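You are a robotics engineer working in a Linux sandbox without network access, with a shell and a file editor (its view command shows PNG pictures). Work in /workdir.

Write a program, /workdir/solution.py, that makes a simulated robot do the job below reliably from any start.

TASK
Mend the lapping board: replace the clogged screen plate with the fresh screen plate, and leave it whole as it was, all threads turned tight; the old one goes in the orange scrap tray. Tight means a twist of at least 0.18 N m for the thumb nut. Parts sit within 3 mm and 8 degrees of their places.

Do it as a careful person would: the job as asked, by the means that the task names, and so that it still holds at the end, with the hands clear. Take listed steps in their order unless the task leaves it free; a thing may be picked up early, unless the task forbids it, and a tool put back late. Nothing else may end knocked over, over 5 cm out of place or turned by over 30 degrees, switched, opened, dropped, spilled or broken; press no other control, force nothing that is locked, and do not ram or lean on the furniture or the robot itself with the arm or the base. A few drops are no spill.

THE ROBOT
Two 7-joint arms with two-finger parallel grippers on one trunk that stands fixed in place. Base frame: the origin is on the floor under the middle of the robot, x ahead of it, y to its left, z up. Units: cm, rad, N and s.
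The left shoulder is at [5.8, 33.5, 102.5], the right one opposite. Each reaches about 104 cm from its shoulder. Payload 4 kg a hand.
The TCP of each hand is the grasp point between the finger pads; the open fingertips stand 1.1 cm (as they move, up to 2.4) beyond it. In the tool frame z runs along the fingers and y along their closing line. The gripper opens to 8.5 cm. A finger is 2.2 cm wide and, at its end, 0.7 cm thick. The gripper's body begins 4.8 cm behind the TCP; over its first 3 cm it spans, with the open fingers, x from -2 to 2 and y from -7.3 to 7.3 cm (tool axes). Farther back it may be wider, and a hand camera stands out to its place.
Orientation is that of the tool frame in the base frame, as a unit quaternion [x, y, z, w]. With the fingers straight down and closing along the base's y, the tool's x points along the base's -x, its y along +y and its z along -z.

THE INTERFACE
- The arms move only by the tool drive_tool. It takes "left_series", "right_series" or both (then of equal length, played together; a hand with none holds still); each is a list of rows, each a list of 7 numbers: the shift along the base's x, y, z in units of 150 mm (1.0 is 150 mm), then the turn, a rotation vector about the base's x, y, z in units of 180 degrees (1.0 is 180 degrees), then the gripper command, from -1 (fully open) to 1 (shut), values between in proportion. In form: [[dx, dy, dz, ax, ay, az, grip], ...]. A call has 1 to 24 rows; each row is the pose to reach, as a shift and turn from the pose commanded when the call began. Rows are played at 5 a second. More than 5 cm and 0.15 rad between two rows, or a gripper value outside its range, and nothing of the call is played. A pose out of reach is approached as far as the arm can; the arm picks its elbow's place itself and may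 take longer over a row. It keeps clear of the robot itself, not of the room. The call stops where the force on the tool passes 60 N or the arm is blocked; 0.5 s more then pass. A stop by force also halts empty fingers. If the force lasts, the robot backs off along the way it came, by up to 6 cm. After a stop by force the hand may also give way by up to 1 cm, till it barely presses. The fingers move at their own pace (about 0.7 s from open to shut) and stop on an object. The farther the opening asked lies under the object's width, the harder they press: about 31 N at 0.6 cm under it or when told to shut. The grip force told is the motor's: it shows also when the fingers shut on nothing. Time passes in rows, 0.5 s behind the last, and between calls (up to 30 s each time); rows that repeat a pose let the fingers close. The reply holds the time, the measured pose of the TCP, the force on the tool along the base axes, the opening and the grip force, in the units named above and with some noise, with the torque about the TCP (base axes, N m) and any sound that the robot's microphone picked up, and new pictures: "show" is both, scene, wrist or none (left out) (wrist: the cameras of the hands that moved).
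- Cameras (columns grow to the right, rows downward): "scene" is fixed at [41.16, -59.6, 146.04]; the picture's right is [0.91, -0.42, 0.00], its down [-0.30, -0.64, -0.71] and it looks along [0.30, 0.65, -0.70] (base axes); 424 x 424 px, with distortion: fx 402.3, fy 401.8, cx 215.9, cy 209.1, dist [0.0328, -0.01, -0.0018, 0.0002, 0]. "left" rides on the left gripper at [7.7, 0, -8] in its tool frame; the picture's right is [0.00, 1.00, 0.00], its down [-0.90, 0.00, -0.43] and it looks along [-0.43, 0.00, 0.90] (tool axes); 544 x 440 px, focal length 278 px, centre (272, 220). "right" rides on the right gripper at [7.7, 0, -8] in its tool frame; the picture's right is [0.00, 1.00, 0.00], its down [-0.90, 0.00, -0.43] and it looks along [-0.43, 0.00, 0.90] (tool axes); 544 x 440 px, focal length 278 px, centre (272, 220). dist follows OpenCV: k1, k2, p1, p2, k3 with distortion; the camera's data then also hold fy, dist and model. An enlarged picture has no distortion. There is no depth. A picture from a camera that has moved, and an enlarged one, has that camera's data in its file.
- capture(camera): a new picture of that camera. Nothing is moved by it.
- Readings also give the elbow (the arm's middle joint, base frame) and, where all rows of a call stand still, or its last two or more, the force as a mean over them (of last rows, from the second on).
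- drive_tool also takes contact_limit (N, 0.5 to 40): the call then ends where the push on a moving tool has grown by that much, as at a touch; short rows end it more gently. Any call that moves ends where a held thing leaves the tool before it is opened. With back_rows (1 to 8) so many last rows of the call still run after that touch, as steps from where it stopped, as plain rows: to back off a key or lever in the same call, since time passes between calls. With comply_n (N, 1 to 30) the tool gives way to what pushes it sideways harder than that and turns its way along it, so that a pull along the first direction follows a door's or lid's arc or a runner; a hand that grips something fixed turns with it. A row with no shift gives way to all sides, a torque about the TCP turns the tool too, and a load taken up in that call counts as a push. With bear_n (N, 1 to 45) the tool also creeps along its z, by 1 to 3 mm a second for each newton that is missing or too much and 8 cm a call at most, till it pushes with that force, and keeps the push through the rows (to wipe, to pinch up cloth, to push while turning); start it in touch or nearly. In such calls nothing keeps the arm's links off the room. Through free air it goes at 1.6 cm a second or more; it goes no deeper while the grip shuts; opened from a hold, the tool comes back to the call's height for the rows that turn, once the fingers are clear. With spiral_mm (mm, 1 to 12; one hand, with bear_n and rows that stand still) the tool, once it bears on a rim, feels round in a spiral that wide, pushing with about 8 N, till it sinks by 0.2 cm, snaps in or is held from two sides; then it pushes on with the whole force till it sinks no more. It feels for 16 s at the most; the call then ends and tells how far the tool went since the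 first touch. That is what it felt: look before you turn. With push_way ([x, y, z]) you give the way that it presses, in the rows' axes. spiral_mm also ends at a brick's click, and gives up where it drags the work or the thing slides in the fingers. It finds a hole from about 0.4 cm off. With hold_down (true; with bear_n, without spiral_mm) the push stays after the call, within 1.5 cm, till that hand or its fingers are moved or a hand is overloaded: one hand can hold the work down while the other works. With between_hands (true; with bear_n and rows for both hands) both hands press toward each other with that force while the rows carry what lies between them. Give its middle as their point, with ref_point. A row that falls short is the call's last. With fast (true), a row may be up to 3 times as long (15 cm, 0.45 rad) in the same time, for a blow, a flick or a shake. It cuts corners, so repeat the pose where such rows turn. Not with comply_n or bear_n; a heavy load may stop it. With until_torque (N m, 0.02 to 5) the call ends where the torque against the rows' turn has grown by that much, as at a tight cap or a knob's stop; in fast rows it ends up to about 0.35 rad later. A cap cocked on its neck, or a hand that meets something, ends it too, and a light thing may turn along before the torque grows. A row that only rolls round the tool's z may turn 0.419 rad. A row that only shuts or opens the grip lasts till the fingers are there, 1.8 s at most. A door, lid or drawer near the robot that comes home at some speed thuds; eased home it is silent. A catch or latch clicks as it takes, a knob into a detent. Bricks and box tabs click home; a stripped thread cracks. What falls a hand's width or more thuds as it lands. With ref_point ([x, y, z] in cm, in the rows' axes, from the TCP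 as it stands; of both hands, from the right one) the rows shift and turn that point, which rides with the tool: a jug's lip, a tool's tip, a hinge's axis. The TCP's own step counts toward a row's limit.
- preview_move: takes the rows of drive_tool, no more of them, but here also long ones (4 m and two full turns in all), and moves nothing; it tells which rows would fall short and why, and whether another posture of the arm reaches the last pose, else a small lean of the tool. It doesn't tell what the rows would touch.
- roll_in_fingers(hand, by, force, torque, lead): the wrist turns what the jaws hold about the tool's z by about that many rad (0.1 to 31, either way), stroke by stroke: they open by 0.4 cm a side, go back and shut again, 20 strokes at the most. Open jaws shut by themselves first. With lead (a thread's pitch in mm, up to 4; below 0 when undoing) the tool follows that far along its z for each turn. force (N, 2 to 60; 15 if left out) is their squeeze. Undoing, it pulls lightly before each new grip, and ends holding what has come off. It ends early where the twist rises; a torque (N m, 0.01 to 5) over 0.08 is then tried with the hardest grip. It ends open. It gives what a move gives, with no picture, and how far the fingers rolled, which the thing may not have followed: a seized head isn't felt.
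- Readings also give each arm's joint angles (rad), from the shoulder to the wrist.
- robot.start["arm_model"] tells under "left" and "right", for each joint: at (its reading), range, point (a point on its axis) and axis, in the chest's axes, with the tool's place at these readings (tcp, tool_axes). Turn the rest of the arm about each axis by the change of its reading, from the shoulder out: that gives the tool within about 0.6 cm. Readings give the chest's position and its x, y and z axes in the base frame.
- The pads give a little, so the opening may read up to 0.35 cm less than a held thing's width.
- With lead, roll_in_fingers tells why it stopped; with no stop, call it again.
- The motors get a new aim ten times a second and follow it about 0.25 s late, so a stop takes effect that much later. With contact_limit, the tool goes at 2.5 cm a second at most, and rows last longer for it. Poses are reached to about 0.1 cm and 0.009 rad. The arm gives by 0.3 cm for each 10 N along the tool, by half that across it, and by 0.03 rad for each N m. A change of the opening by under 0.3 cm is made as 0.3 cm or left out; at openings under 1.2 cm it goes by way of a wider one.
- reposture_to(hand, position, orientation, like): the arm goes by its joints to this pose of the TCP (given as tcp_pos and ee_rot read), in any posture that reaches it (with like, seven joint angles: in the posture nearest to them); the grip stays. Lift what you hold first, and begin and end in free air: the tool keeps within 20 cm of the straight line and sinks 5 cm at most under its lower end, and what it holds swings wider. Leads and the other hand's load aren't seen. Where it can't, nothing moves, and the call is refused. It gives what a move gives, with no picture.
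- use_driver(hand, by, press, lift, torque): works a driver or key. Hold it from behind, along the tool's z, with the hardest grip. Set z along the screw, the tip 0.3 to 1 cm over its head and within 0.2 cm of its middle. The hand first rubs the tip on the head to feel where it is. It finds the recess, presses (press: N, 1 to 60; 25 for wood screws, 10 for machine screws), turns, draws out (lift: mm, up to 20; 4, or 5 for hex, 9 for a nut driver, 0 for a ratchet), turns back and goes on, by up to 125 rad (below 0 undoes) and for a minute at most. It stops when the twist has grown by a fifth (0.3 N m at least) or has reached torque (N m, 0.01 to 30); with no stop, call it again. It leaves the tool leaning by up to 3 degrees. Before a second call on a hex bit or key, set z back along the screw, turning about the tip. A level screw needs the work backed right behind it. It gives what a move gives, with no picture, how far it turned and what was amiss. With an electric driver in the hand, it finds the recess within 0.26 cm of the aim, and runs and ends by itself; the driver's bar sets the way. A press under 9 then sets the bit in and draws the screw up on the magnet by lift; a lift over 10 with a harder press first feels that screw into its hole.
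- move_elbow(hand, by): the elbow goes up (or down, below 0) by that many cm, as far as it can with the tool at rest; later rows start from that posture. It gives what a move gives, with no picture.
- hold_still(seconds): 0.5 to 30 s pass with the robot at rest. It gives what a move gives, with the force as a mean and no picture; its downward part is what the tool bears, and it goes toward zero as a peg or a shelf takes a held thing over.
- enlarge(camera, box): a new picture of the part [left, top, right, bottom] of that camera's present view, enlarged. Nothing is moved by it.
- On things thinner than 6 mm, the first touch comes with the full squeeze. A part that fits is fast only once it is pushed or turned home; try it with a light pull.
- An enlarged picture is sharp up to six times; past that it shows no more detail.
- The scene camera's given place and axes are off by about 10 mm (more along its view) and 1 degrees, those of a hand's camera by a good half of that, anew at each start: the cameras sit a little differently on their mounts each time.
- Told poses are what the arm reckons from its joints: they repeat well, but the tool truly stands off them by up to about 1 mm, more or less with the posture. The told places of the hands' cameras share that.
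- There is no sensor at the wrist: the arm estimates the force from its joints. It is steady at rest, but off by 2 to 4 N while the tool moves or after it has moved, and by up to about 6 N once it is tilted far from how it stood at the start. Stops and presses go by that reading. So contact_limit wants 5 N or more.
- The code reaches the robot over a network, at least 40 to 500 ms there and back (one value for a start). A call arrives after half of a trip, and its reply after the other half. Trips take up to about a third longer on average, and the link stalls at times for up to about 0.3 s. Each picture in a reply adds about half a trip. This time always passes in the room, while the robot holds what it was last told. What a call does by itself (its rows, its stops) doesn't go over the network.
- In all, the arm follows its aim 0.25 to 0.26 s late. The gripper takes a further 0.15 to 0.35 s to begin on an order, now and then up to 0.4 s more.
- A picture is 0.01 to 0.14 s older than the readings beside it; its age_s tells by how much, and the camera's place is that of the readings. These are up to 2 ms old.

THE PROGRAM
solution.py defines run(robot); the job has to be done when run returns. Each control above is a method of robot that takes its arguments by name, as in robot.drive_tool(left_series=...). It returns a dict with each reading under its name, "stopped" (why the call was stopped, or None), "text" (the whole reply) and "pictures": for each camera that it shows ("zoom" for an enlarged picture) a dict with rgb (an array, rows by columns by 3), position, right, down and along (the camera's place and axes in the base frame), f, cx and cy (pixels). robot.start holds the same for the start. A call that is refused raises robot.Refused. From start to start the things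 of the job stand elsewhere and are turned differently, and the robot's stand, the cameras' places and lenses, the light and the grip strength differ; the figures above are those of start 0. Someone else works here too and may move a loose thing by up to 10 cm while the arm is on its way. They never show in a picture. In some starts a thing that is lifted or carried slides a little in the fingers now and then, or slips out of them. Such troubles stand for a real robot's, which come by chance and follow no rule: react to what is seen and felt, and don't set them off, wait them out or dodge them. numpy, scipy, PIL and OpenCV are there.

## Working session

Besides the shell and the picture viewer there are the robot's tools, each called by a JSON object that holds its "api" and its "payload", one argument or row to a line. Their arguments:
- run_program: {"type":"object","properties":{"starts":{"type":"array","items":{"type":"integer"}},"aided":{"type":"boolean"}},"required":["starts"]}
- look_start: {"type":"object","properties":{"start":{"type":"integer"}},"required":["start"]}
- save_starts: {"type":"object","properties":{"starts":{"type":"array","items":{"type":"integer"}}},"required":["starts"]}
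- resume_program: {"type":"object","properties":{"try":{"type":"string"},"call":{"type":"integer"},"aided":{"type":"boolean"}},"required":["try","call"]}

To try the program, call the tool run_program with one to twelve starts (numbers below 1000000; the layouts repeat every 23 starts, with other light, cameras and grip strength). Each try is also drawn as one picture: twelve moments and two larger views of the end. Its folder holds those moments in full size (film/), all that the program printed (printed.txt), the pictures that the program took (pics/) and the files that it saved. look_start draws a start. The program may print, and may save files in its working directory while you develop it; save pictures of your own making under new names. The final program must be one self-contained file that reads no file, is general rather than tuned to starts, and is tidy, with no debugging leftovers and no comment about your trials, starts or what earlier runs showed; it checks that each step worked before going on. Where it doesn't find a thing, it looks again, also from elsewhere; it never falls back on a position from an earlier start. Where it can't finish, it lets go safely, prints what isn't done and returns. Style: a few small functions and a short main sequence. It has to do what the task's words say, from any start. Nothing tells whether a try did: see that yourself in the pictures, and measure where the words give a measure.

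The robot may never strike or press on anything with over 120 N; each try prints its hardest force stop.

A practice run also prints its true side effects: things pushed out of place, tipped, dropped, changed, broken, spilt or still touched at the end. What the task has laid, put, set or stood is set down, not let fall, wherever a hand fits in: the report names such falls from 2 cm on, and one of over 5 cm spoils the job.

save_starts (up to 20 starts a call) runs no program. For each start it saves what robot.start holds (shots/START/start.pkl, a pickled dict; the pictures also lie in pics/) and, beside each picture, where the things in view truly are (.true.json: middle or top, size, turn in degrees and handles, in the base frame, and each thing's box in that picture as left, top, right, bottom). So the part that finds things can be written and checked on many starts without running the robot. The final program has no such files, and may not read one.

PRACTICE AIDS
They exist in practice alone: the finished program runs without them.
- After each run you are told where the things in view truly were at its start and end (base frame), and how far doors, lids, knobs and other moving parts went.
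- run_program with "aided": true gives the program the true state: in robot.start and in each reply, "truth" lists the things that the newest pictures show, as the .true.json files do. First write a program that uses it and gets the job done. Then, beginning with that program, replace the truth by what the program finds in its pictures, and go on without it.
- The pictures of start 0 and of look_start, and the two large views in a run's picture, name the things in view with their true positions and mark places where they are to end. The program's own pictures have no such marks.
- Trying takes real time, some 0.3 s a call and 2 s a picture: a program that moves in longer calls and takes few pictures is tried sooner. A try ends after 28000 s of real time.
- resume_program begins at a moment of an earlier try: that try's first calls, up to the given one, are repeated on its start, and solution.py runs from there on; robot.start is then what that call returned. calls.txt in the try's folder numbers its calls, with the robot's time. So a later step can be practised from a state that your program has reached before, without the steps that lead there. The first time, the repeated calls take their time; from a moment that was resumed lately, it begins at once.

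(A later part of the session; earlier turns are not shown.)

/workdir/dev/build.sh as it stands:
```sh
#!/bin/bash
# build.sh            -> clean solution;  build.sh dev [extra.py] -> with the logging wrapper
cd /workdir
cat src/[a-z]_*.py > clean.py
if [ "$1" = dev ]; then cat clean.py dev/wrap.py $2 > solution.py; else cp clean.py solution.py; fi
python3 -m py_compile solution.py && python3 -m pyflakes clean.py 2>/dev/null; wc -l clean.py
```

```bash
cd /workdir; cat src/e_job.py
```

```text
# ---------------------------------------------------------------- the workplace

LEANS = (0, 0.2, 0.35, 0.5, 0.6, -0.2, -0.35)
STROKE, TORQUES = 5.4, (0.3, 0.25, 0.21)
FEELERS = np.array([(0, 0, 0)] + [(radius * np.cos(hour * PI / 6), radius * np.sin(hour * PI / 6), 0)
                                  for radius, hours in ((0.16, (0, 6, 2, 8, 4, 10)),
                                                        (0.3, (1, 7, 3, 9, 5, 11, 0, 6, 2, 8, 4, 10)))
                                  for hour in hours])
FENCE_TIPS = pose((0, 1.6, -1.9), roll=0.245) @ pose((0, -1.6, 1.9))       # off its studs, it tips onto its pads
ATTEMPTS = 8


def seat(z, x=0.0, yaw=0.0):
    return pose((x, 0, z - BASE_TOP), yaw)


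def upright(thing):
    """The thing's pose as it will be once the fingers have shut on it: they right the tipped fence."""
    if thing.shape is not FENCE:
        return thing.at
    y = FENCE.grip.y
    return pose(apply(thing.at, (0, y, 0)), yaw_of(thing.at), -np.arcsin(thing.at[2, 0])) @ pose((0, -y, 0))


def grasp_on(thing, yaw=0.0, lean=0.0, shift=0.0):
    """The pose of the hand in the frame of the thing."""
    grip, corner = thing.shape.grip, 1.1 * abs(np.sin(lean))
    depth = min(grip.depth, min(grip.deepest, apply(thing.at, (0, grip.y, 0))[2] - TABLE - 0.12) - corner)
    tips = pose((0, grip.y, 0), yaw) @ pose((shift - grip.shift, 0, -depth), pitch=lean)
    return tips @ pose(finger_length(grip.width) * UP)


def finger_points(grip):
    """Points on the outside of the opened fingers and their knuckles, in the hand's frame."""
    inner, tip = (grip.width + FINGER_ROOM) / 2, -finger_length(grip.width)
    spots = [(inner, tip), (inner + 0.8, tip), (inner + 1.4, tip + 1.5), (inner + 2.2, 2), (7.3, 4.6)]
    return np.array([(x, side * y, z) for x in (-1.1, 0, 1.1) for side in (-1, 1) for y, z in spots])


class Bench:
    """Where the things are, and the ways to find and to move them."""

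    def __init__(self, robot):
        self.hands = [Hand(robot, "left", 1), Hand(robot, "right", -1)]
        self.hand = self.hands[0]
        self.board, self.tray = Thing("lapping board", BOARD), Thing("scrap tray", TRAY)
        self.fresh = Thing("fresh screen plate", FRESH_PLATE, seat(77.0))
        self.old = Thing("clogged screen plate", OLD_PLATE, seat(77.0), True)
        self.fence = Thing("guide fence", FENCE, seat(79.0), True)
        self.studs, self.clamps, self.collars, self.nuts = (
            [Thing(name, shape, seat(z, x, PI / 2), True) for x in (-STUD_X, STUD_X)]
            for name, shape, z in (("stud", STUD, STUD_TIP), ("screen clamp", CLAMP, 78.2),
                                   ("nylon collar", COLLAR, 79.8), ("thumb nut", NUT, 81.3)))
        self.stack = [self.fresh, *self.clamps, self.fence,
                      self.collars[0], self.nuts[0], self.collars[1], self.nuts[1]]
        self.things = [self.board, self.tray, self.old, *self.studs, *self.stack]
        self.table, self.reserved, self.blocked, self.retries = None, [], [], 0

    def persist(self, failure, step, *arguments):
        """Do a step; after a mishap, find again what has got lost and try anew."""
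        for self.retries in range(ATTEMPTS):
            try:
                if self.hand.opening == 0 and not self.hand.load:
                    self.hand.let_go()
                for thing in self.things:
                    if thing.lost:
                        self.look_for(thing)
                return step(*arguments)
            except Mishap as mishap:
                print(f"Trying again: {mishap}.")
        raise Trouble(failure)

    def hand_for(self, at):
        """The hand that is at work with a load, or else the nearer one."""
        return min(self.hands, key=lambda hand: (not hand.load, not hand.calibrated, hand.stretch(at)))

    def use(self, hand):
        """Take the other hand out of the way of this one."""
        for other in self.hands:
            if other is not hand:
                other.retire()
        self.hand = hand
        return hand

    def follow_board(self):
        for thing in self.things:
            if thing.seated:
                thing.at = self.board.at @ thing.seat

    # ------------------------------------------------------------ finding

    def survey(self):
        """Find board, tray and fresh plate; gives the pictures with the hands that took them."""
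        left, right = self.hands
        heights, shots = {self.board: BASE_TOP, self.tray: TRAY_RIM, self.fresh: REST_TOP + 0.8}, []
        for places in ([(right, 63, -22), (left, 63, 34), (right, 55, -14), (left, 55, 16)],
                       [(left, 68, 20), (right, 68, -30), (left, 60, 50), (right, 66, -6)]):
            for hand, x, y in places:
                hand.travel(hand.within_reach(pose((x, y, 106), PI, 0.2)))
                shots.append((hand, hand.view()))
            for thing, z in heights.items():
                matches = ranked(match for _, view in shots for match in search(view, thing.shape, z))
                thing.at = matches[0] if matches else None
            unseen = [thing.name for thing in heights if thing.at is None]
            if not unseen:
                self.follow_board()
                return shots
        raise Trouble(f"the {unseen[0]} was not found")

    def prepare(self):
        """Survey the table, set the hand cameras right on a nut and map where the table is bare."""
        for hand in self.hands:
            with suppress(Mishap):
                hand.unfold()
        shots = self.persist("the table could not be looked over", self.survey)
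        for hand in reversed(self.hands):
            nut = min(self.nuts, key=lambda nut: hand.stretch(nut.at))
            if hand.stretch(nut.at) < REACH + 7:
                self.persist(f"the {hand.side} camera could not be set right", self.calibrate, hand, nut)
        for hand, view in shots:
            view.camera = view.told @ hand.correction
        self.table = np.any([bare_table(view) for _, view in shots], axis=0)

    def calibrate(self, hand, nut):
        """Look at the nut from several sides, and find the camera mount that makes all sights agree."""
        def misfit(x):
            gaps = [apply(inv(told @ twist(x[:6])), (*x[6:], height)) for told, _ in sights]
            gaps = [np.r_[(p[:2] - q[:2] * p[2] / q[2]) / 0.02, (p[2] - q[2]) / 0.2] for p, (_, q) in zip(gaps, sights)]
            return np.r_[np.ravel(gaps), x[:3] / 0.6, x[3:6] / 0.012]

        self.use(hand)
        self.follow_board()
        sights, height, expected = [], nut.at[2, 3], nut.at
        for turn, *offset in ((0, 7.7, 0, 9), (0, 8, 3, 13), (-1.4, 2, 0, 5), (0, 2, 0, 4.5), (1.4, 2, 0, 4.5)):
            hand.travel(hand.within_reach(pose(nut.at[:3, 3], hand.outward(nut.at) + turn) @ pose(offset)))
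            view = hand.view(nut, 2.4)
            at, score = fit([view], NUT, nut.at, (2.2, 2.2, 1.2, 0, 0, 0))
            if score > 0.4:
                sights.append((view.told, apply(inv(view.camera), at[:3, 3])))
                solved = least_squares(misfit, np.r_[np.zeros(6), at[:2, 3]])
                hand.correction, nut.at = twist(solved.x[:6]), pose((*solved.x[6:], height))
        hand.calibrated = len(sights) == 5 and np.std(solved.fun[:-6]) < 1.5
        if not hand.calibrated:
            hand.correction, self.board.lost = np.eye(4), True
            raise Mishap("the sights of the nut do not agree")
        self.board.at = shifted(self.board.at, nut.at[:3, 3] - expected[:3, 3])
        self.follow_board()

    def approach(self, hand, thing, like=None, aside=0.0):
        """Bring the camera over the thing, with the hand turned like the given pose.

        Over the board and the tray the hand stands crosswise, so that a long load hides little of them.
        """
        offset = pose((1, aside, 13) if thing.shape.long else (7, aside, 6.5))
        if thing.shape in (BOARD, TRAY):
            offset, lean = pose((5, aside, 15)), hand.coordinates(hand.at)[4]
            likes = [pose(thing.at[:3, 3], yaw_of(thing.at) + turn, lean) for turn in (-PI / 2, PI / 2)]
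            like = min(likes, key=lambda like: hand.effort(like @ offset))
        elif like is None:
            like = pose(yaw=hand.outward(thing.at), pitch=np.clip((hand.stretch(thing.at) - REACH) / 25, 0, 0.6))
        hand.travel(hand.within_reach(shifted(like, (thing.at - like)[:3, 3]) @ offset))

    def find(self, hand, thing, like=None):
        """Measure the thing from close by; each new attempt looks from another place."""
        self.approach(hand, thing, like, (0, 2, -2)[self.retries % 3])
        if thing.seated:
            self.see(hand, self.board)
        self.see(hand, thing)

    def see(self, hand, thing):
        """Measure the thing from where the hand is."""
        shape = thing.shape
        span = (0.6 if thing.seated else 1.2,) * 2 + (0.7 * (shape is NUT and thing.seated), 0, 0)
        at = hand.sight(thing, span + (0.08 if shape.long else 0.25,))
        if at is None:
            (self.board if shape is STUD else thing).lost = True
            raise Mishap(f"the {thing.name} was not where it was expected")
        thing.at = at
        if thing is self.board:
            self.follow_board()

    def rivals(self, thing):
        """The other loose parts whose places are known."""
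        parts = (self.old, *self.stack) if thing.shape.grip else ()
        return [other for other in parts if other is not thing and not other.lost]

    def guesses(self, view, thing, middle, radius):
        """Poses around that point at which the picture may show the thing, rather than another part."""
        shape = thing.shape
        heights = [TABLE + shape.size[2] + 0.5, BASE_TOP + thing.seat[2, 3]] if shape.grip else [thing.at[2, 3]]
        rivals = [other for other in self.rivals(thing) if not (other.seated and thing.covers(other))]
        known = [view.project(mark) for other in rivals for mark in other.marks()]
        reach = radius + shape.size[0] / 2 + 0.5
        area = middle[:2, 3] - reach, middle[:2, 3] + reach
        for at in ranked(match for z in heights for match in search(view, shape, z, area)):
            pixel = view.project(at[:3, 3])
            if apart(at, middle) < radius and all(norm(pixel - other) > 12 for other in known):
                known.append(pixel)
                yield at

    def confirm(self, hand, thing, guess):
        """The thing's pose near the guess, if close looks from two places agree on it and it is no other part."""
        shape, loose = thing.shape, bool(thing.shape.grip)
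        sighting = Thing(thing.name, shape, at=guess)
        self.approach(hand, sighting)
        sighting.at = hand.sight(sighting, (1.6, 1.6, 2.2 * loose, 0, 0, 0.2), least=0.3)
        if sighting.at is None:
            return None
        views = [hand.last_view]
        self.approach(hand, sighting, aside=5)
        views.append(hand.view(sighting, 1.0))
        if loose:
            at, score = fit_in_depth(views, shape, sighting.at)
        else:
            at, score = fit(views[1:], shape, sighting.at, (0.4, 0.4, 0, 0, 0, 0.03))
        taken = any(norm(mark - at[:3, 3]) < 0.6 for other in self.rivals(thing) for mark in other.marks())
        mesh = not shape.long and np.mean([share_found(view, ring(0.72, 0), at) for view in views]) > 0.36
        return None if score < 0.5 or taken or mesh or all(look_alike(view, shape, at) for view in views) else at

    def look_around(self, thing, middle, radius):
        """The thing's pose, if it is found from above that point."""
        hand = self.use(self.hand_for(middle))
        hand.travel(hand.within_reach(pose((middle[0, 3] - 4, middle[1, 3], 104 if thing.shape.long else 95), PI, 0.2)))
        finds = (self.confirm(hand, thing, guess) for guess in self.guesses(hand.view(), thing, middle, radius))
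        return next((at for at in finds if at is not None), None)

    def look_for(self, thing):
        """Search where the thing was, and then farther and farther around."""
        places = (0, 0), (-8, 3), (8, -3), (0, -18), (0, 18), (-14, -18), (-14, 18), (14, -18), (14, 18)
        finds = (self.look_around(thing, shifted(thing.at, (x, y, 0)), 18) for x, y in places)
        at, thing.lost = next((at for at in finds if at is not None), None), False
        if at is None:
            raise Trouble(f"the {thing.name} is nowhere to be seen")
        thing.at = at
        if thing.shape.grip:
            x, y, z = (at - self.board.at @ thing.seat)[:3, 3]
            thing.seated = np.hypot(x, y) < 0.7 and -0.5 < z < 0.35 + THREAD_LENGTH * (thing.shape is NUT)
        self.follow_board()

    def stray_part(self):
        """A part that should lie hidden under the nuts but is found on the table, if there is one."""
        for part in (self.clamps[0], self.collars[0], self.clamps[1], self.collars[1]):
            at = self.look_around(part, part.at, 11.5)
            if at is not None and at[2, 3] < TABLE + part.shape.size[2] + 0.5:
                part.at, part.seated = at, False
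                return part
        return None

    # ------------------------------------------------------------ planning

    def crowding(self, thing, at):
        """How many points of a hand at this pose would lie in other things."""
        points, count = apply(at, finger_points(thing.shape.grip)), 0
        for other in self.things:
            if other is not thing:
                local = apply(inv(other.at), points)
                count += np.sum(np.all(np.abs(local[:, :2]) < other.shape.high[:2] + 0.2, axis=1) & (local[:, 2] < 0))
        return count

    def plan(self, thing, goal=None):
        """The hand and the grasp that suit both the thing as it lies and its goal."""
        def hover(at):
            return shifted(at, max(CLEAR + 2.7 - at[2, 3], 0) * UP)

        options, ends = [], 24 if thing.shape.turns == ROUND else 2
        goals = [] if goal is None else thing.shape.alike(goal)
        hands = [hand for hand in self.hands if hand.calibrated]
        for hand, k, lean, shift in product(hands, range(ends), LEANS, (0, 0.5, -0.5)):
            grasp = grasp_on(thing, 2 * PI * k / ends, lean, shift)
            at = upright(thing) @ grasp
            slant = 3 * np.arccos(min(at[2, 2], 1)) + 8 * abs(at[2, 1])
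            cost = hand.strain(hover(at)) + slant + (lean < 0) + 2 * abs(shift) + 0.5 * (hand is not self.hand)
            options.append((cost, hand, grasp, at))
        best = 100, None
        for cost, hand, grasp, at in sorted(options, key=lambda option: option[0]):
            if cost < best[0]:
                failed = [angle_between(at, other) for other in thing.balked if apart(at, other) < 3]
                cost += min((hand.strain(hover(alike @ grasp)) for alike in goals), default=0)
                cost += 2 * self.crowding(thing, at) + sum(3 * np.exp(-4 * angle ** 2) for angle in failed)
                best = min(best, (cost, (hand, grasp)), key=lambda option: option[0])
        if best[1] is None:
            raise Trouble(f"the {thing.name} is out of reach")
        return best[1]

    def free_spot(self, hand, thing, hold):
        """A pose on the bare table, near the thing and with room for the fingers."""
        points = floor_plan(TABLE + thing.shape.size[2], PLAN_CELL)
        free = self.table.astype(np.uint8)
        taken = [other for other in self.things if other is not thing]
        for other in taken + [spot for spot in self.reserved if spot.name != thing.name]:
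            corners = (apply(other.at, other.shape.corners)[:, :2] - points[0, 0, :2]) / PLAN_CELL
            cv2.fillConvexPoly(free, cv2.convexHull(np.round(corners).astype(np.int32)), 0)
        room = cv2.distanceTransform(free, cv2.DIST_L2, 5) * PLAN_CELL
        fingers = apply(inv(hold), finger_points(thing.shape.grip))
        low, high = thing.shape.low, thing.shape.high
        needed = np.vstack([patch(low[0], high[0], low[1], high[1]), fingers[fingers[:, 2] < 1.5]])
        blocked = sum(40 * (norm(points - spot[:3, 3], axis=-1) < 6) for spot in self.blocked)
        best = None, np.inf
        for turn in (pose(yaw=yaw) for yaw in np.arange(0, 2 * PI, PI / 24)):
            at = turn @ inv(hold)
            twisted = abs(wrap(yaw_of(at) - hand.middle_yaw))
            stretch = norm(points + apply(at, WRIST * UP) + (CLEAR - TABLE) * UP - hand.shoulder, axis=-1)
            spare = cv2.erode(room, stamp(apply(turn, needed), PLAN_CELL).astype(bool).astype(np.uint8))
            cost = (norm(points - thing.at[:3, 3], axis=-1) + 8 * (3 - spare).clip(0) + 3 * twisted
                    + 2 * (stretch - REACH + 6).clip(0) + blocked)
            cost[(spare < 0.9) | (stretch > REACH - 0.7) | (twisted > YAW_RANGE - 0.2)] = np.inf
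            if cost.min() < best[1]:
                best = shifted(turn, points[np.unravel_index(cost.argmin(), cost.shape)]), cost.min()
        if best[0] is None:
            raise Trouble(f"there is no room on the table for the {thing.name}")
        return best[0]

    def keep_room_for(self, thing):
        """Keep a spot on the table free for a large part that comes off later."""
        hand, grasp = self.plan(thing)
        self.reserved.append(Thing(thing.name, thing.shape, at=self.free_spot(hand, thing, inv(grasp))))

    # ------------------------------------------------------------ carrying

    def grasp(self, thing, goal):
        """Shut the fingers on the thing; each new attempt takes another grasp, and every third a new search."""
        if len(thing.balked) in (3, 6):
            self.look_for(thing)
        hand, grasp = self.plan(thing, goal)
        self.use(hand).opening = thing.shape.grip.width + FINGER_ROOM
        thing.balked += (upright(thing) @ grasp,)
        self.find(hand, thing, upright(thing) @ grasp)
        target = upright(thing) @ grasp
        hand.straddle(target, thing)
        hand.set_fingers(0)
        if not hand.take(thing, shifted(inv(grasp), (inv(hand.at) @ target)[:3, 3] * (1, 0, 1))):
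            hand.let_go()
            raise Mishap(f"the {thing.name} lies amiss in the fingers")

    def fetch(self, thing, goal=None):
        """Have the thing in a hand, lifted clear."""
        if thing.shape is NUT and thing.seated:
            self.unscrew(thing)
        elif self.hand.load is not thing:
            self.grasp(thing, goal)
        hand, start = self.hand, self.hand.at[2, 3]
        if hand.feel_to(hand.raised(hand.at)[2, 3], 10) < -0.3:
            hand.feel_to(start, 5, beyond=0.3)
            hand.let_go()
            raise Mishap(f"the {thing.name} would not come up")
        thing.balked = ()
        return hand

    def set_down(self, hand, goal, slack, feelers=FEELERS[:1], nudge=None):
        """Lower the load to its goal and let go once it stands there."""
        thing = hand.load
        hand.travel(hand.pose_for(goal))
        hand.study_load()
        hand.lower(hand.pose_for(goal), slack, feelers @ goal[:3, :3].T)
        if nudge is not None:
            hand.push(nudge, 5)
        hand.let_go()
        thing.at = pose((*thing.at[:2, 3], goal[2, 3]), yaw_of(thing.at))

    def park(self, thing):
        """Lay the thing on the table."""
        hand = self.fetch(thing)
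        spot = self.free_spot(hand, thing, hand.hold)
        self.blocked.append(spot)
        self.set_down(hand, spot, 1.1 if thing.shape.long else 0.5)     # a long part sags, so one end touches early
        self.blocked.pop()
        if thing.shape is FENCE:
            thing.at = thing.at @ FENCE_TIPS
        self.find(hand, thing, hand.at)

    def in_tray(self, plate):
        local = apply(inv(self.tray.at) @ plate.at, plate.shape.corners)
        return np.all(np.abs(local[:, :2]) < TRAY.high[:2]) and np.all(local[:, 2] < -0.5)

    def scrap(self, plate):
        """Lay the plate in the tray if it is not there yet, and see that it is."""
        def floor():
            return self.tray.at @ pose((TRAY_FLOOR + plate.shape.size[2] - TRAY_RIM) * UP)

        if self.hand.load or not self.in_tray(plate):
            hand = self.fetch(plate, floor())
            self.find(hand, self.tray)
            self.set_down(hand, floor(), 0.9)
        hand = self.use(self.hand_for(plate.at))
        self.find(hand, self.tray)
        self.see(hand, plate)
        if not self.in_tray(plate):
            raise Mishap(f"the {plate.name} is not in the tray")

    def bed_is_ready(self, hand, part):
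        """See that the parts on which this one comes to lie are still in their places."""
        below = [other for other in self.stack if part.covers(other)]
        for other in below:
            if not other.doubted and not any(upper.covers(other) for upper in below) and hand.misses(other):
                self.park(part)
                other.lost, other.doubted, other.seated = True, True, False
                return False
        return True

    def mount(self, part):
        """Put the part over its stud or studs; a nut is set on the tip."""
        if self.hand.load and self.retries % 3 == 2:
            self.park(part)
        hand = self.fetch(part, self.board.at @ part.seat)
        if part.shape.long:
            self.find(hand, self.board)
        else:
            stud = self.studs[int(part.seat[0, 3] > 0)]
            self.find(hand, stud, hand.pose_for(self.board.at @ part.seat))
            self.board.at = shifted(self.board.at, (stud.at - self.board.at @ stud.seat)[:3, 3])
        if not self.bed_is_ready(hand, part):
            return
        above, slack = (THREAD_LENGTH, 0.3) if part.shape is NUT else (0.0, 0.6)
        # The rail of the fence just fits between the clamps, so they are set as far apart as their holes allow.
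        outward = 0.2 * np.sign(part.seat[0, 3]) * self.board.at[:3, 0] if part.shape is CLAMP else None
        self.set_down(hand, shifted(self.board.at @ part.seat, above * UP), slack, FEELERS, outward)
        part.seated = True
        self.find(hand, part, hand.at)
        goal = self.board.at @ part.seat
        turned = part.shape.turns != ROUND and abs(wrap(yaw_of(part.at) - yaw_of(goal), PI)) > 0.04
        if apart(part.at, goal) > 0.6 or turned:
            raise Mishap(f"the {part.name} does not sit true")

    # ------------------------------------------------------------ the nuts

    def draw_near(self):
        """Draw the board a little toward the robot, by a nut, if an upright hand can't work on that nut."""
        def excess(nut):
            return self.hand_for(nut.at).stretch(shifted(self.board.at @ nut.seat, 4 * UP)) - REACH + 0.4

        for _ in range(5):
            nut = max((nut for nut in self.nuts if nut.seated), key=excess)
            if excess(nut) < 0:
                return
            hand = self.use(self.hand_for(nut.at))
            toward = -self.board.at[:3, 1] * np.sign(self.board.at[0, 1])
            like = pose(yaw=np.arctan2(toward[1], toward[0]), pitch=0.2)
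            hand.opening = NUT.grip.width + FINGER_ROOM
            self.find(hand, nut, like)
            hand.straddle(pose(nut.at[:3, 3]) @ like @ pose((finger_length(NUT.grip.width) - 1.1) * UP), nut)
            hand.set_fingers(0)
            hand.push(toward * np.clip(1.2 * excess(nut) + 0.8, 0.8, 4.5), 35)
            hand.let_go()
            self.look_for(self.board)
        raise Trouble("the board can't be brought within reach")

    def wind_up(self, nut, sense):
        """Set the open fingers around the nut, with the wrist wound back for a stroke in that sense."""
        hand = self.use(self.hand_for(nut.at))
        hand.opening = NUT.grip.width + FINGER_ROOM
        self.find(hand, nut)
        hand.straddle(pose(nut.at[:3, 3], hand.middle_yaw - sense * STROKE / 2) @ grasp_on(nut), nut)
        return hand, nut.at[2, 3] - (self.board.at @ nut.seat)[2, 3]

    def unscrew(self, nut):
        """Undo the nut stroke by stroke, till a light pull takes it off."""
        self.draw_near()
        hand, undone = self.wind_up(nut, 1)
        seated_z, rise = hand.at[2, 3] - undone, THREAD_PITCH * STROKE / (2 * PI)
        for _ in range(12):
            hand.stroke(STROKE, rise, 0)
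            hand.check_width(nut)
            undone = min(undone + rise, THREAD_LENGTH)
            if undone > THREAD_LENGTH - 0.02 and hand.push(UP, 6):
                hand.take(nut, inv(grasp_on(nut)))
                return
            hand.stroke(-STROKE, seated_z + undone - hand.at[2, 3], NUT.grip.width + FINGER_ROOM)
        raise Mishap("the thumb nut has not come off")

    def tighten(self, nut):
        """Run the nut down in long strokes, then turn it on till the torque is reached."""
        if not nut.seated:
            return
        hand, undone = self.wind_up(nut, -1)
        rise = THREAD_PITCH * STROKE / (2 * PI)
        for _ in range(min(int(undone / rise), 6)):
            if hand.stroke(-STROKE, -rise, 0, until_torque=0.5):
                break
            hand.check_width(nut)
            hand.stroke(STROKE, 0, NUT.grip.width + FINGER_ROOM)
        hand.screw(18, TORQUES[0])
        reached = any(hand.screw(3, torque) for torque in TORQUES)
        self.find(hand, nut)
        if nut.at[2, 3] - (self.board.at @ nut.seat)[2, 3] > 0.15 or not reached:
            raise Mishap("the thumb nut is not tight on its collar")

    def finish(self):
        """Put down what is still held and take the hands away."""
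        if self.hand.load:
            with suppress(Trouble):
                self.persist("", self.park, self.hand.load)
        for hand in (self.hand, *self.hands):
            with suppress(Mishap):
                if hand.load:
                    hand.feel_to(TABLE, 5)
                if hand.opening == 0:
                    hand.let_go()
                hand.retire()


# ---------------------------------------------------------------- the job

def uncover(bench, part):
    """Take off whatever lies over the place of this part, and lay it on the table."""
    for other in reversed(bench.stack):
        if other.seated and other.covers(part):
            uncover(bench, other)
            bench.persist(f"a {other.name} could not be taken off", bench.park, other)


def put_on(bench, part):
    uncover(bench, part)
    bench.persist(f"a {part.name} is not on the board", bench.mount, part)
    if part.shape is NUT:
        bench.persist("a thumb nut is not tight", bench.tighten, part)


def build_up(bench):
    """Put on the lowest part that is missing, till none is."""
    for _ in range(3 * len(bench.stack)):
        missing = [part for part in bench.stack if not part.seated]
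        part = missing[0] if missing else bench.persist("the work could not be looked over", bench.stray_part)
        if part is None:
            return
        put_on(bench, part)
    raise Trouble("the parts do not stay on the board")


def mend(bench):
    bench.prepare()
    bench.persist("the board is out of reach", bench.draw_near)
    bench.keep_room_for(bench.fence)
    uncover(bench, bench.old)
    bench.persist("the clogged plate is not in the tray", bench.scrap, bench.old)
    build_up(bench)
    bench.persist("the clogged plate has not stayed in the tray", bench.scrap, bench.old)


def run(robot):
    bench = Bench(robot)
    try:
        mend(bench)
        print("The board is mended.")
    except Trouble as trouble:
        missing = ", ".join(part.name for part in bench.stack if not part.seated)
        print(f"Not finished: {trouble}. Not on the board: {missing or 'nothing'}.")
    finally:
        bench.finish()
```

```bash
cd /workdir; ls runs | tail -8; cat dev/brief.sh; cat dev/part.sh; cat dev/wrap.py; cat dev/faults.py; cat dev/x5.py; cat dev/x0.py
```

```text
026_start178
026_start179
026_start180
026_start181
026_start182
027_start177
027_start179
027_start181
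#!/bin/bash
# brief.sh run_dir... : only the unusual lines of a log
for d in "$@"; do echo "== $d"; grep -E "Trying|Not finished|Traceback|Error|LOOK_FOR|TEXT|SLID|END|NOTE|mended" $d/log.txt | grep -v "fingers rolled" | cut -c1-${W:-170} | sed 's/stopped in row/row/; s/ (left hand)//; s/ (right hand)//'; done
#!/bin/bash
# part.sh run t0 t1
grep -v -E "  stroke|LET_GO${X:+|$X}" /workdir/runs/$1/log.txt | awk -v a=$2 -v b=$3 '$1>=a && $1<=b' | sed 's/ | true/ |/; s/stopped in row/row/; s/ (left hand)//; s/ (right hand)//; s/-0\.0\([],]\)/0\1/g; s/\([[ ]\)0\.0\([],]\)/\10\2/g; s/, /,/g' | cut -c1-${W:-170}


# ================= development wrapper =================
import builtins, pickle, time, traceback, json
_log = open('log.txt', 'w')
_S = {'clock': 0, 'truth': None, 'n': 0, 'call': 0, 'fit': 0}
def print(*a): builtins.print(f"{_S['clock']:7.1f} c{_S['call']}", *a, file=_log, flush=True)
def _r(v, n=2): return np.round(np.asarray(v, float), n).tolist()
def _p(at):
    return f"{_r(at[:3,3])} {_r(np.degrees(Rotation.from_matrix(at[:3,:3]).as_euler('ZYX')),1)}"
_read = Hand.read
def read(self, reply):
    _S['clock'] = reply.get('clock', 0); _S['last'] = reply
    if reply.get('stopped'):
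        print('   stop', self.side, reply[self.side + '_tcp_pos'], 'F', reply[self.side + '_wrist_force'], 'w', reply[self.side + '_gripper_width'], reply['stopped'].split(';')[0].replace('the force on the tool changed by as much as was asked', 'contact'))
    extra = [l for l in reply.get('text', '').split('\n') if l and not l.startswith(('clock', 'left_', 'right_', 'chest', 'stopped')) and 'joints allow' not in l]
    if extra and not reply.get('pictures'): print('   TEXT', extra)
    _S.setdefault('J' + self.side, []).append(reply[self.side + '_joint angles'])
    return _read(self, reply)
Hand.read = read
def _truth(name, at):
    t = _S['truth'] or []
    t = t['things'] if isinstance(t, dict) else t
    c = [x for x in t if x['name'] == name and 'centre' in x]
    if not c: return ''
    x = min(c, key=lambda x: np.linalg.norm(np.array(x['centre'][:2]) - at[:2, 3]))
    return f"| true {x['centre']} yaw {x['yaw']} tilt {x['tilt']}"
_fit = fit
def fit(views, shape, guess, span):
    t0 = time.process_time(); at, score = _fit(views, shape, guess, span); _S['fit'] += 1; view = views[-1]
    name = next((k for k, v in globals().items() if v is shape), '?')
    tn = {'NUT': 'thumb nut', 'COLLAR': 'nylon collar', 'CLAMP': 'screen clamp', 'FENCE': 'guide fence', 'BOARD': 'lapping board', 'TRAY': 'scrap tray', 'OLD_PLATE': 'clogged screen plate', 'FRESH_PLATE': 'fresh screen plate'}.get(name)
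    d = inv(guess) @ at
    print(f"  fit{_S['fit']} {name}{'*' * (len(views) - 1)} {score:.2f} {_p(at)} d={_r(d[:3,3])} {_r(np.degrees(rotvec(d)),1)}", _truth(tn, at))
    ok, jpg = cv2.imencode('.png', view.rgb)
    pickle.dump(dict(png=jpg, told=view.told, camera=view.camera, focal=view.focal, centre=view.centre, boxes=view.boxes, name=name, guess=guess, span=span, at=at, score=score, truth=_S['truth']), open(f"fit{_S['fit']:03d}.pkl", 'wb'))
    return at, score
_search = search
def search(view, shape, z, area=WORKPLACE):
    t0 = time.process_time(); found = _search(view, shape, z, area); _S['n'] += 1
    name = next(k for k, v in globals().items() if v is shape)
    print(f"  search{_S['n']} {name} z={z:.1f}", [(round(float(s), 2), _r(at[:2, 3], 1)) for s, at in found], f"{time.process_time()-t0:.1f}s")
    ok, jpg = cv2.imencode('.png', view.rgb)
    pickle.dump(dict(png=jpg, told=view.told, camera=view.camera, focal=view.focal, centre=view.centre, boxes=view.boxes, name=name, z=z, area=area, at=found[0][1] if found else None, score=found[0][0] if found else 0, truth=_S['truth']), open(f"search{_S['n']:03d}.pkl", 'wb'))
    return found
def _trace(cls, name, after=None):
    f = getattr(cls, name)
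    def g(self, *a, **k):
        print(name.upper(), [x.name if isinstance(x, Thing) else x.side if isinstance(x, Hand) else _p(x) if isinstance(x, np.ndarray) and x.shape == (4, 4) else x for x in a])
        r = f(self, *a, **k)
        if after: print('  ->', after(self, r))
        return r
    setattr(cls, name, g)
for _n in ('park', 'scrap', 'mount', 'unscrew', 'tighten', 'look_for', 'draw_near', 'stray_part'): _trace(Bench, _n)
_trace(Bench, 'calibrate', lambda s, r: f"{_r(s.hand.correction[:3,3])} {_r(np.degrees(rotvec(s.hand.correction)))}")
_trace(Hand, 'let_go', lambda s, r: _p(s.at))
_trace(Hand, 'take', lambda s, r: f"{s.side} {_p(s.at)} w {s.width} gf {_S['last'][s.side+'_grip_force']} stretch {s.stretch(s.at):.1f}")
_study = Hand.study_load
def study_load(self):
    h = self.hold; _study(self)
    if h is not self.hold:
        d = inv(h) @ self.hold; print('SLID', self.load.name, 'hand-frame', _r((self.hold - h)[:3, 3]), _r(np.degrees(rotvec(d)), 1))
Hand.study_load = study_load
_stroke = Hand.stroke
def stroke(self, *a, **k):
    r = _stroke(self, *a, **k); L = _S['last']
    print('   stroke', _r(self.coordinates(self.at)), 'w', self.width, 'F', L[self.side + '_wrist_force'], 'T', L[self.side + '_wrist_torque'], 'j7', L[self.side + '_joint angles'][6])
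    return r
Hand.stroke = stroke
_plan = Bench.plan
def plan(self, thing, goal=None):
    t0 = time.process_time(); r = _plan(self, thing, goal); print('  plan', thing.name, r[0].side, _p(r[1]), f"{time.process_time()-t0:.1f}s"); return r
Bench.plan = plan
_free_spot = Bench.free_spot
def free_spot(self, hand, thing, hold):
    r = _free_spot(self, hand, thing, hold); print('  spot', thing.name, _p(r)); return r
Bench.free_spot = free_spot
class _Robot:
    def __init__(self, robot): self._r = robot; self.start = robot.start; self.Refused = robot.Refused
    def __getattr__(self, name):
        def f(**k):
            _S['call'] += 1
            r = getattr(self._r, name)(**k)
            if r.get('truth') and r.get('pictures'): _S['truth'] = r['truth']
            return r
        return f
_persist = Bench.persist
def persist(self, failure, step, *a):
    r = _persist(self, failure, step, *a)
    state = dict(things=[(t.at, t.seated) for t in self.things], table=self.table, kept=[(k.name, k.at) for k in self.reserved[:1]], hand=self.hands.index(self.hand),
                 hands=[(h.correction, h.calibrated, h.opening, self.things.index(h.load) if h.load else None, (h.hold, h.bias)) for h in self.hands])
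    pickle.dump(state, open(f"state{_S['call']:04d}.pkl", 'wb'))
    return r
Bench.persist = persist
def restore(bench, state):
    for t, (at, seated) in zip(bench.things, state['things']): t.at, t.seated = at, seated
    bench.table = state['table']; bench.reserved = [Thing(n, FENCE, at=k) for n, k in state['kept']]; bench.hand = bench.hands[state['hand']]
    for h, (c, ok, opening, load, hold) in zip(bench.hands, state['hands']):
        h.correction, h.calibrated, h.opening, h.load, (h.hold, h.bias) = c, ok, opening, None if load is None else bench.things[load], hold
_run = run
def run(robot):
    try: _run(_Robot(robot))
    except Exception:
        print(traceback.format_exc()); raise
    for side in ('left', 'right'): print('joints', side, _r(np.min(_S['J' + side], 0)), _r(np.max(_S['J' + side], 0)))
    print('END', f'cpu {time.process_time():.0f}')

# ---- injected faults (dev only). DROPS: {(name, n-th take): (rise, (dx, dy))}; SKIPS: stack indices; BLIND: stack indices
_takes = {}
_fetch0, _take0, _feel0 = Bench.fetch, Hand.take, Hand.feel_to
def take(self, thing, hold):
    r = _take0(self, thing, hold)
    n = _takes[thing.name] = _takes.get(thing.name, 0) + 1
    _S['drop'] = DROPS.get((thing.name, n))
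    return r
def feel_to(self, z, force, beyond=0.0):
    if _S.get('drop') and self.load:
        (rise, side), _S['drop'] = _S['drop'], None
        print('NOTE fault: drop', self.load.name, rise, side)
        self.push(rise * UP, 10)
        if any(side): self.go(shifted(self.at, (*side, 0)))
        self.set_fingers(self.width + 0.7); self.drive([np.zeros(6)] * 3); self.set_fingers(0)
    return _feel0(self, z, force, beyond)
Hand.take, Hand.feel_to = take, feel_to
_put_on, _bed = put_on, Bench.bed_is_ready
def put_on(bench, part):
    k = bench.stack.index(part)
    if k in SHIFTS:
        d = SHIFTS.pop(k); print('NOTE fault: belief shifted', part.name, d); part.at = shifted(part.at, (d[0], d[1], 0)) @ pose(yaw=d[2])
    if k in SKIPS:
        SKIPS.remove(k); print('NOTE fault: skipped', part.name, k); part.seated = True; bench.follow_board(); return
    _put_on(bench, part)
def bed(self, hand, part):
    k = self.stack.index(part)
    if k in BLIND:
        BLIND.remove(k); return True
    return _bed(self, hand, part)
Bench.bed_is_ready = bed
DROPS = {('clogged screen plate', 1): (6, (-5, -6))}
SHIFTS = {0: (-5, 7, 0.5), 3: (4, -8, 0.4)}
SKIPS, BLIND = [2, 4, 6], [7]
DROPS, SHIFTS, SKIPS, BLIND = {}, {}, [], []
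```

```bash
cd /workdir; dev/brief.sh runs/027_start179 | cut -c1-220 | head -80; cat dev/lib.py; cat dev/sf.py; cat dev/resume.py
```

```text
== runs/027_start179
  192.1 c64 Trying again: the thumb nut has left the fingers.
  193.3 c65 LOOK_FOR ['thumb nut']
  250.7 c95 Trying again: the thumb nut has left the fingers.
  252.1 c96 LOOK_FOR ['thumb nut']
  604.6 c264 Trying again: the screen clamp has left the fingers.
  605.8 c265 LOOK_FOR ['screen clamp']
  761.9 c350 Trying again: the screen clamp has left the fingers.
  763.1 c351 LOOK_FOR ['screen clamp']
 1177.5 c556 Trying again: the thumb nut found nothing to stand on.
 1190.3 c568 Trying again: the thumb nut found nothing to stand on.
 1239.5 c601 Trying again: the thumb nut found nothing to stand on.
 1252.4 c613 Trying again: the thumb nut found nothing to stand on.
 1267.0 c626 Trying again: the thumb nut found nothing to stand on.
 1317.4 c660 Trying again: the thumb nut found nothing to stand on.
 1327.8 c670 Trying again: the thumb nut found nothing to stand on.
 1337.1 c679 Trying again: the thumb nut found nothing to stand on.
 1337.1 c679 Not finished: a thumb nut is not on the board. Not on the board: thumb nut.
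 1360.4 c693 END cpu 76
import glob,pickle,json
for f in sorted(glob.glob('/workdir/src/[a-c]_*.py')): exec(compile(open(f).read(),f,'exec'))
def load(fn):
    p,r,t=pickle.load(open(fn,'rb')); return p,r,t
def draw(view,edges,at,scale=1,col=(0,255,255),im=None):
    if im is None: im=cv2.resize(view.rgb,None,fx=scale,fy=scale,interpolation=cv2.INTER_CUBIC)
    px,_=view.trace(view.shown(edges,at),at)
    for u,v in px:
        if abs(u)<2000 and abs(v)<2000: cv2.circle(im,(int(((u+.5)*scale-.5)*16),int(((v+.5)*scale-.5)*16)),12,col,-1,cv2.LINE_AA,4)
    return im
def sheet(ims,cols,fn='/workdir/m.png'):
    h=max(i.shape[0] for i in ims); w=max(i.shape[1] for i in ims)
    M=np.zeros((h*((len(ims)+cols-1)//cols),w*cols,3),np.uint8)
    for k,i in enumerate(ims): M[k//cols*h:k//cols*h+i.shape[0],k%cols*w:k%cols*w+i.shape[1]]=i
    cv2.imwrite(fn,M[...,::-1])
def things(t,name):
    t=t['things'] if isinstance(t,dict) else t
    return [x for x in t if x['name']==name]
def loadfit(run,n,kind='fit'):
    d=pickle.load(open(f'/workdir/runs/{run}/{kind}{n:03d}.pkl','rb'))
    rgb=cv2.imdecode(d['png'],1)
    v=View(dict(f=d['focal'],cx=d['centre'][0]+.5,cy=d['centre'][1]+.5,rgb=rgb),d['told'],inv(d['told'])@d['camera'],d['boxes'])
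    return v,globals().get(d['name']),d
# sf.py run n n n ... : show fits (yellow: guess, cyan: result)
import sys; exec(open('/workdir/dev/lib.py').read())
ims=[]; run=None
for a in sys.argv[1:]:
    if '_' in a: run=a; continue
    v,s,d=loadfit(run,int(a.lstrip('s')),'search' if a[0]=='s' else 'fit')
    im=None
    if 'guess' in d: im=draw(v,s.edges,d['guess'],col=(255,255,0))
    im=draw(v,s.edges,d['at'],im=im) if d['at'] is not None else v.rgb.copy()
    cv2.putText(im,f"{run} {a} {d['score']:.2f}",(4,14),0,0.45,(255,0,255),1); ims.append(im)
sheet(ims,min(len(ims),3))
# resume.py RUN CALL faults.py : dev build that restores the state saved at CALL (resume at the last drive_tool before it)
import sys, base64, zlib, subprocess
run, call, faults = sys.argv[1], int(sys.argv[2]), sys.argv[3]
blob = base64.b64encode(zlib.compress(open(f'/workdir/runs/{run}/state{call:04d}.pkl', 'rb').read())).decode()
x = open(faults).read() + open('/workdir/dev/faults.py').read() + f'''
import base64, zlib
_S['call'] = {call}
Bench.prepare = lambda self: restore(self, pickle.loads(zlib.decompress(base64.b64decode("{blob}"))))
Bench.keep_room_for = lambda self, thing: None
_dn = Bench.draw_near
Bench.draw_near = lambda self: _dn(self) if any(n.seated for n in self.nuts) else None
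_unc = uncover
def uncover(bench, part):
    if part is not bench.old or bench.old.seated: _unc(bench, part)
'''
open('/workdir/dev/x.py', 'w').write(x)
subprocess.run(['/workdir/dev/build.sh', 'dev', 'dev/x.py'])
```

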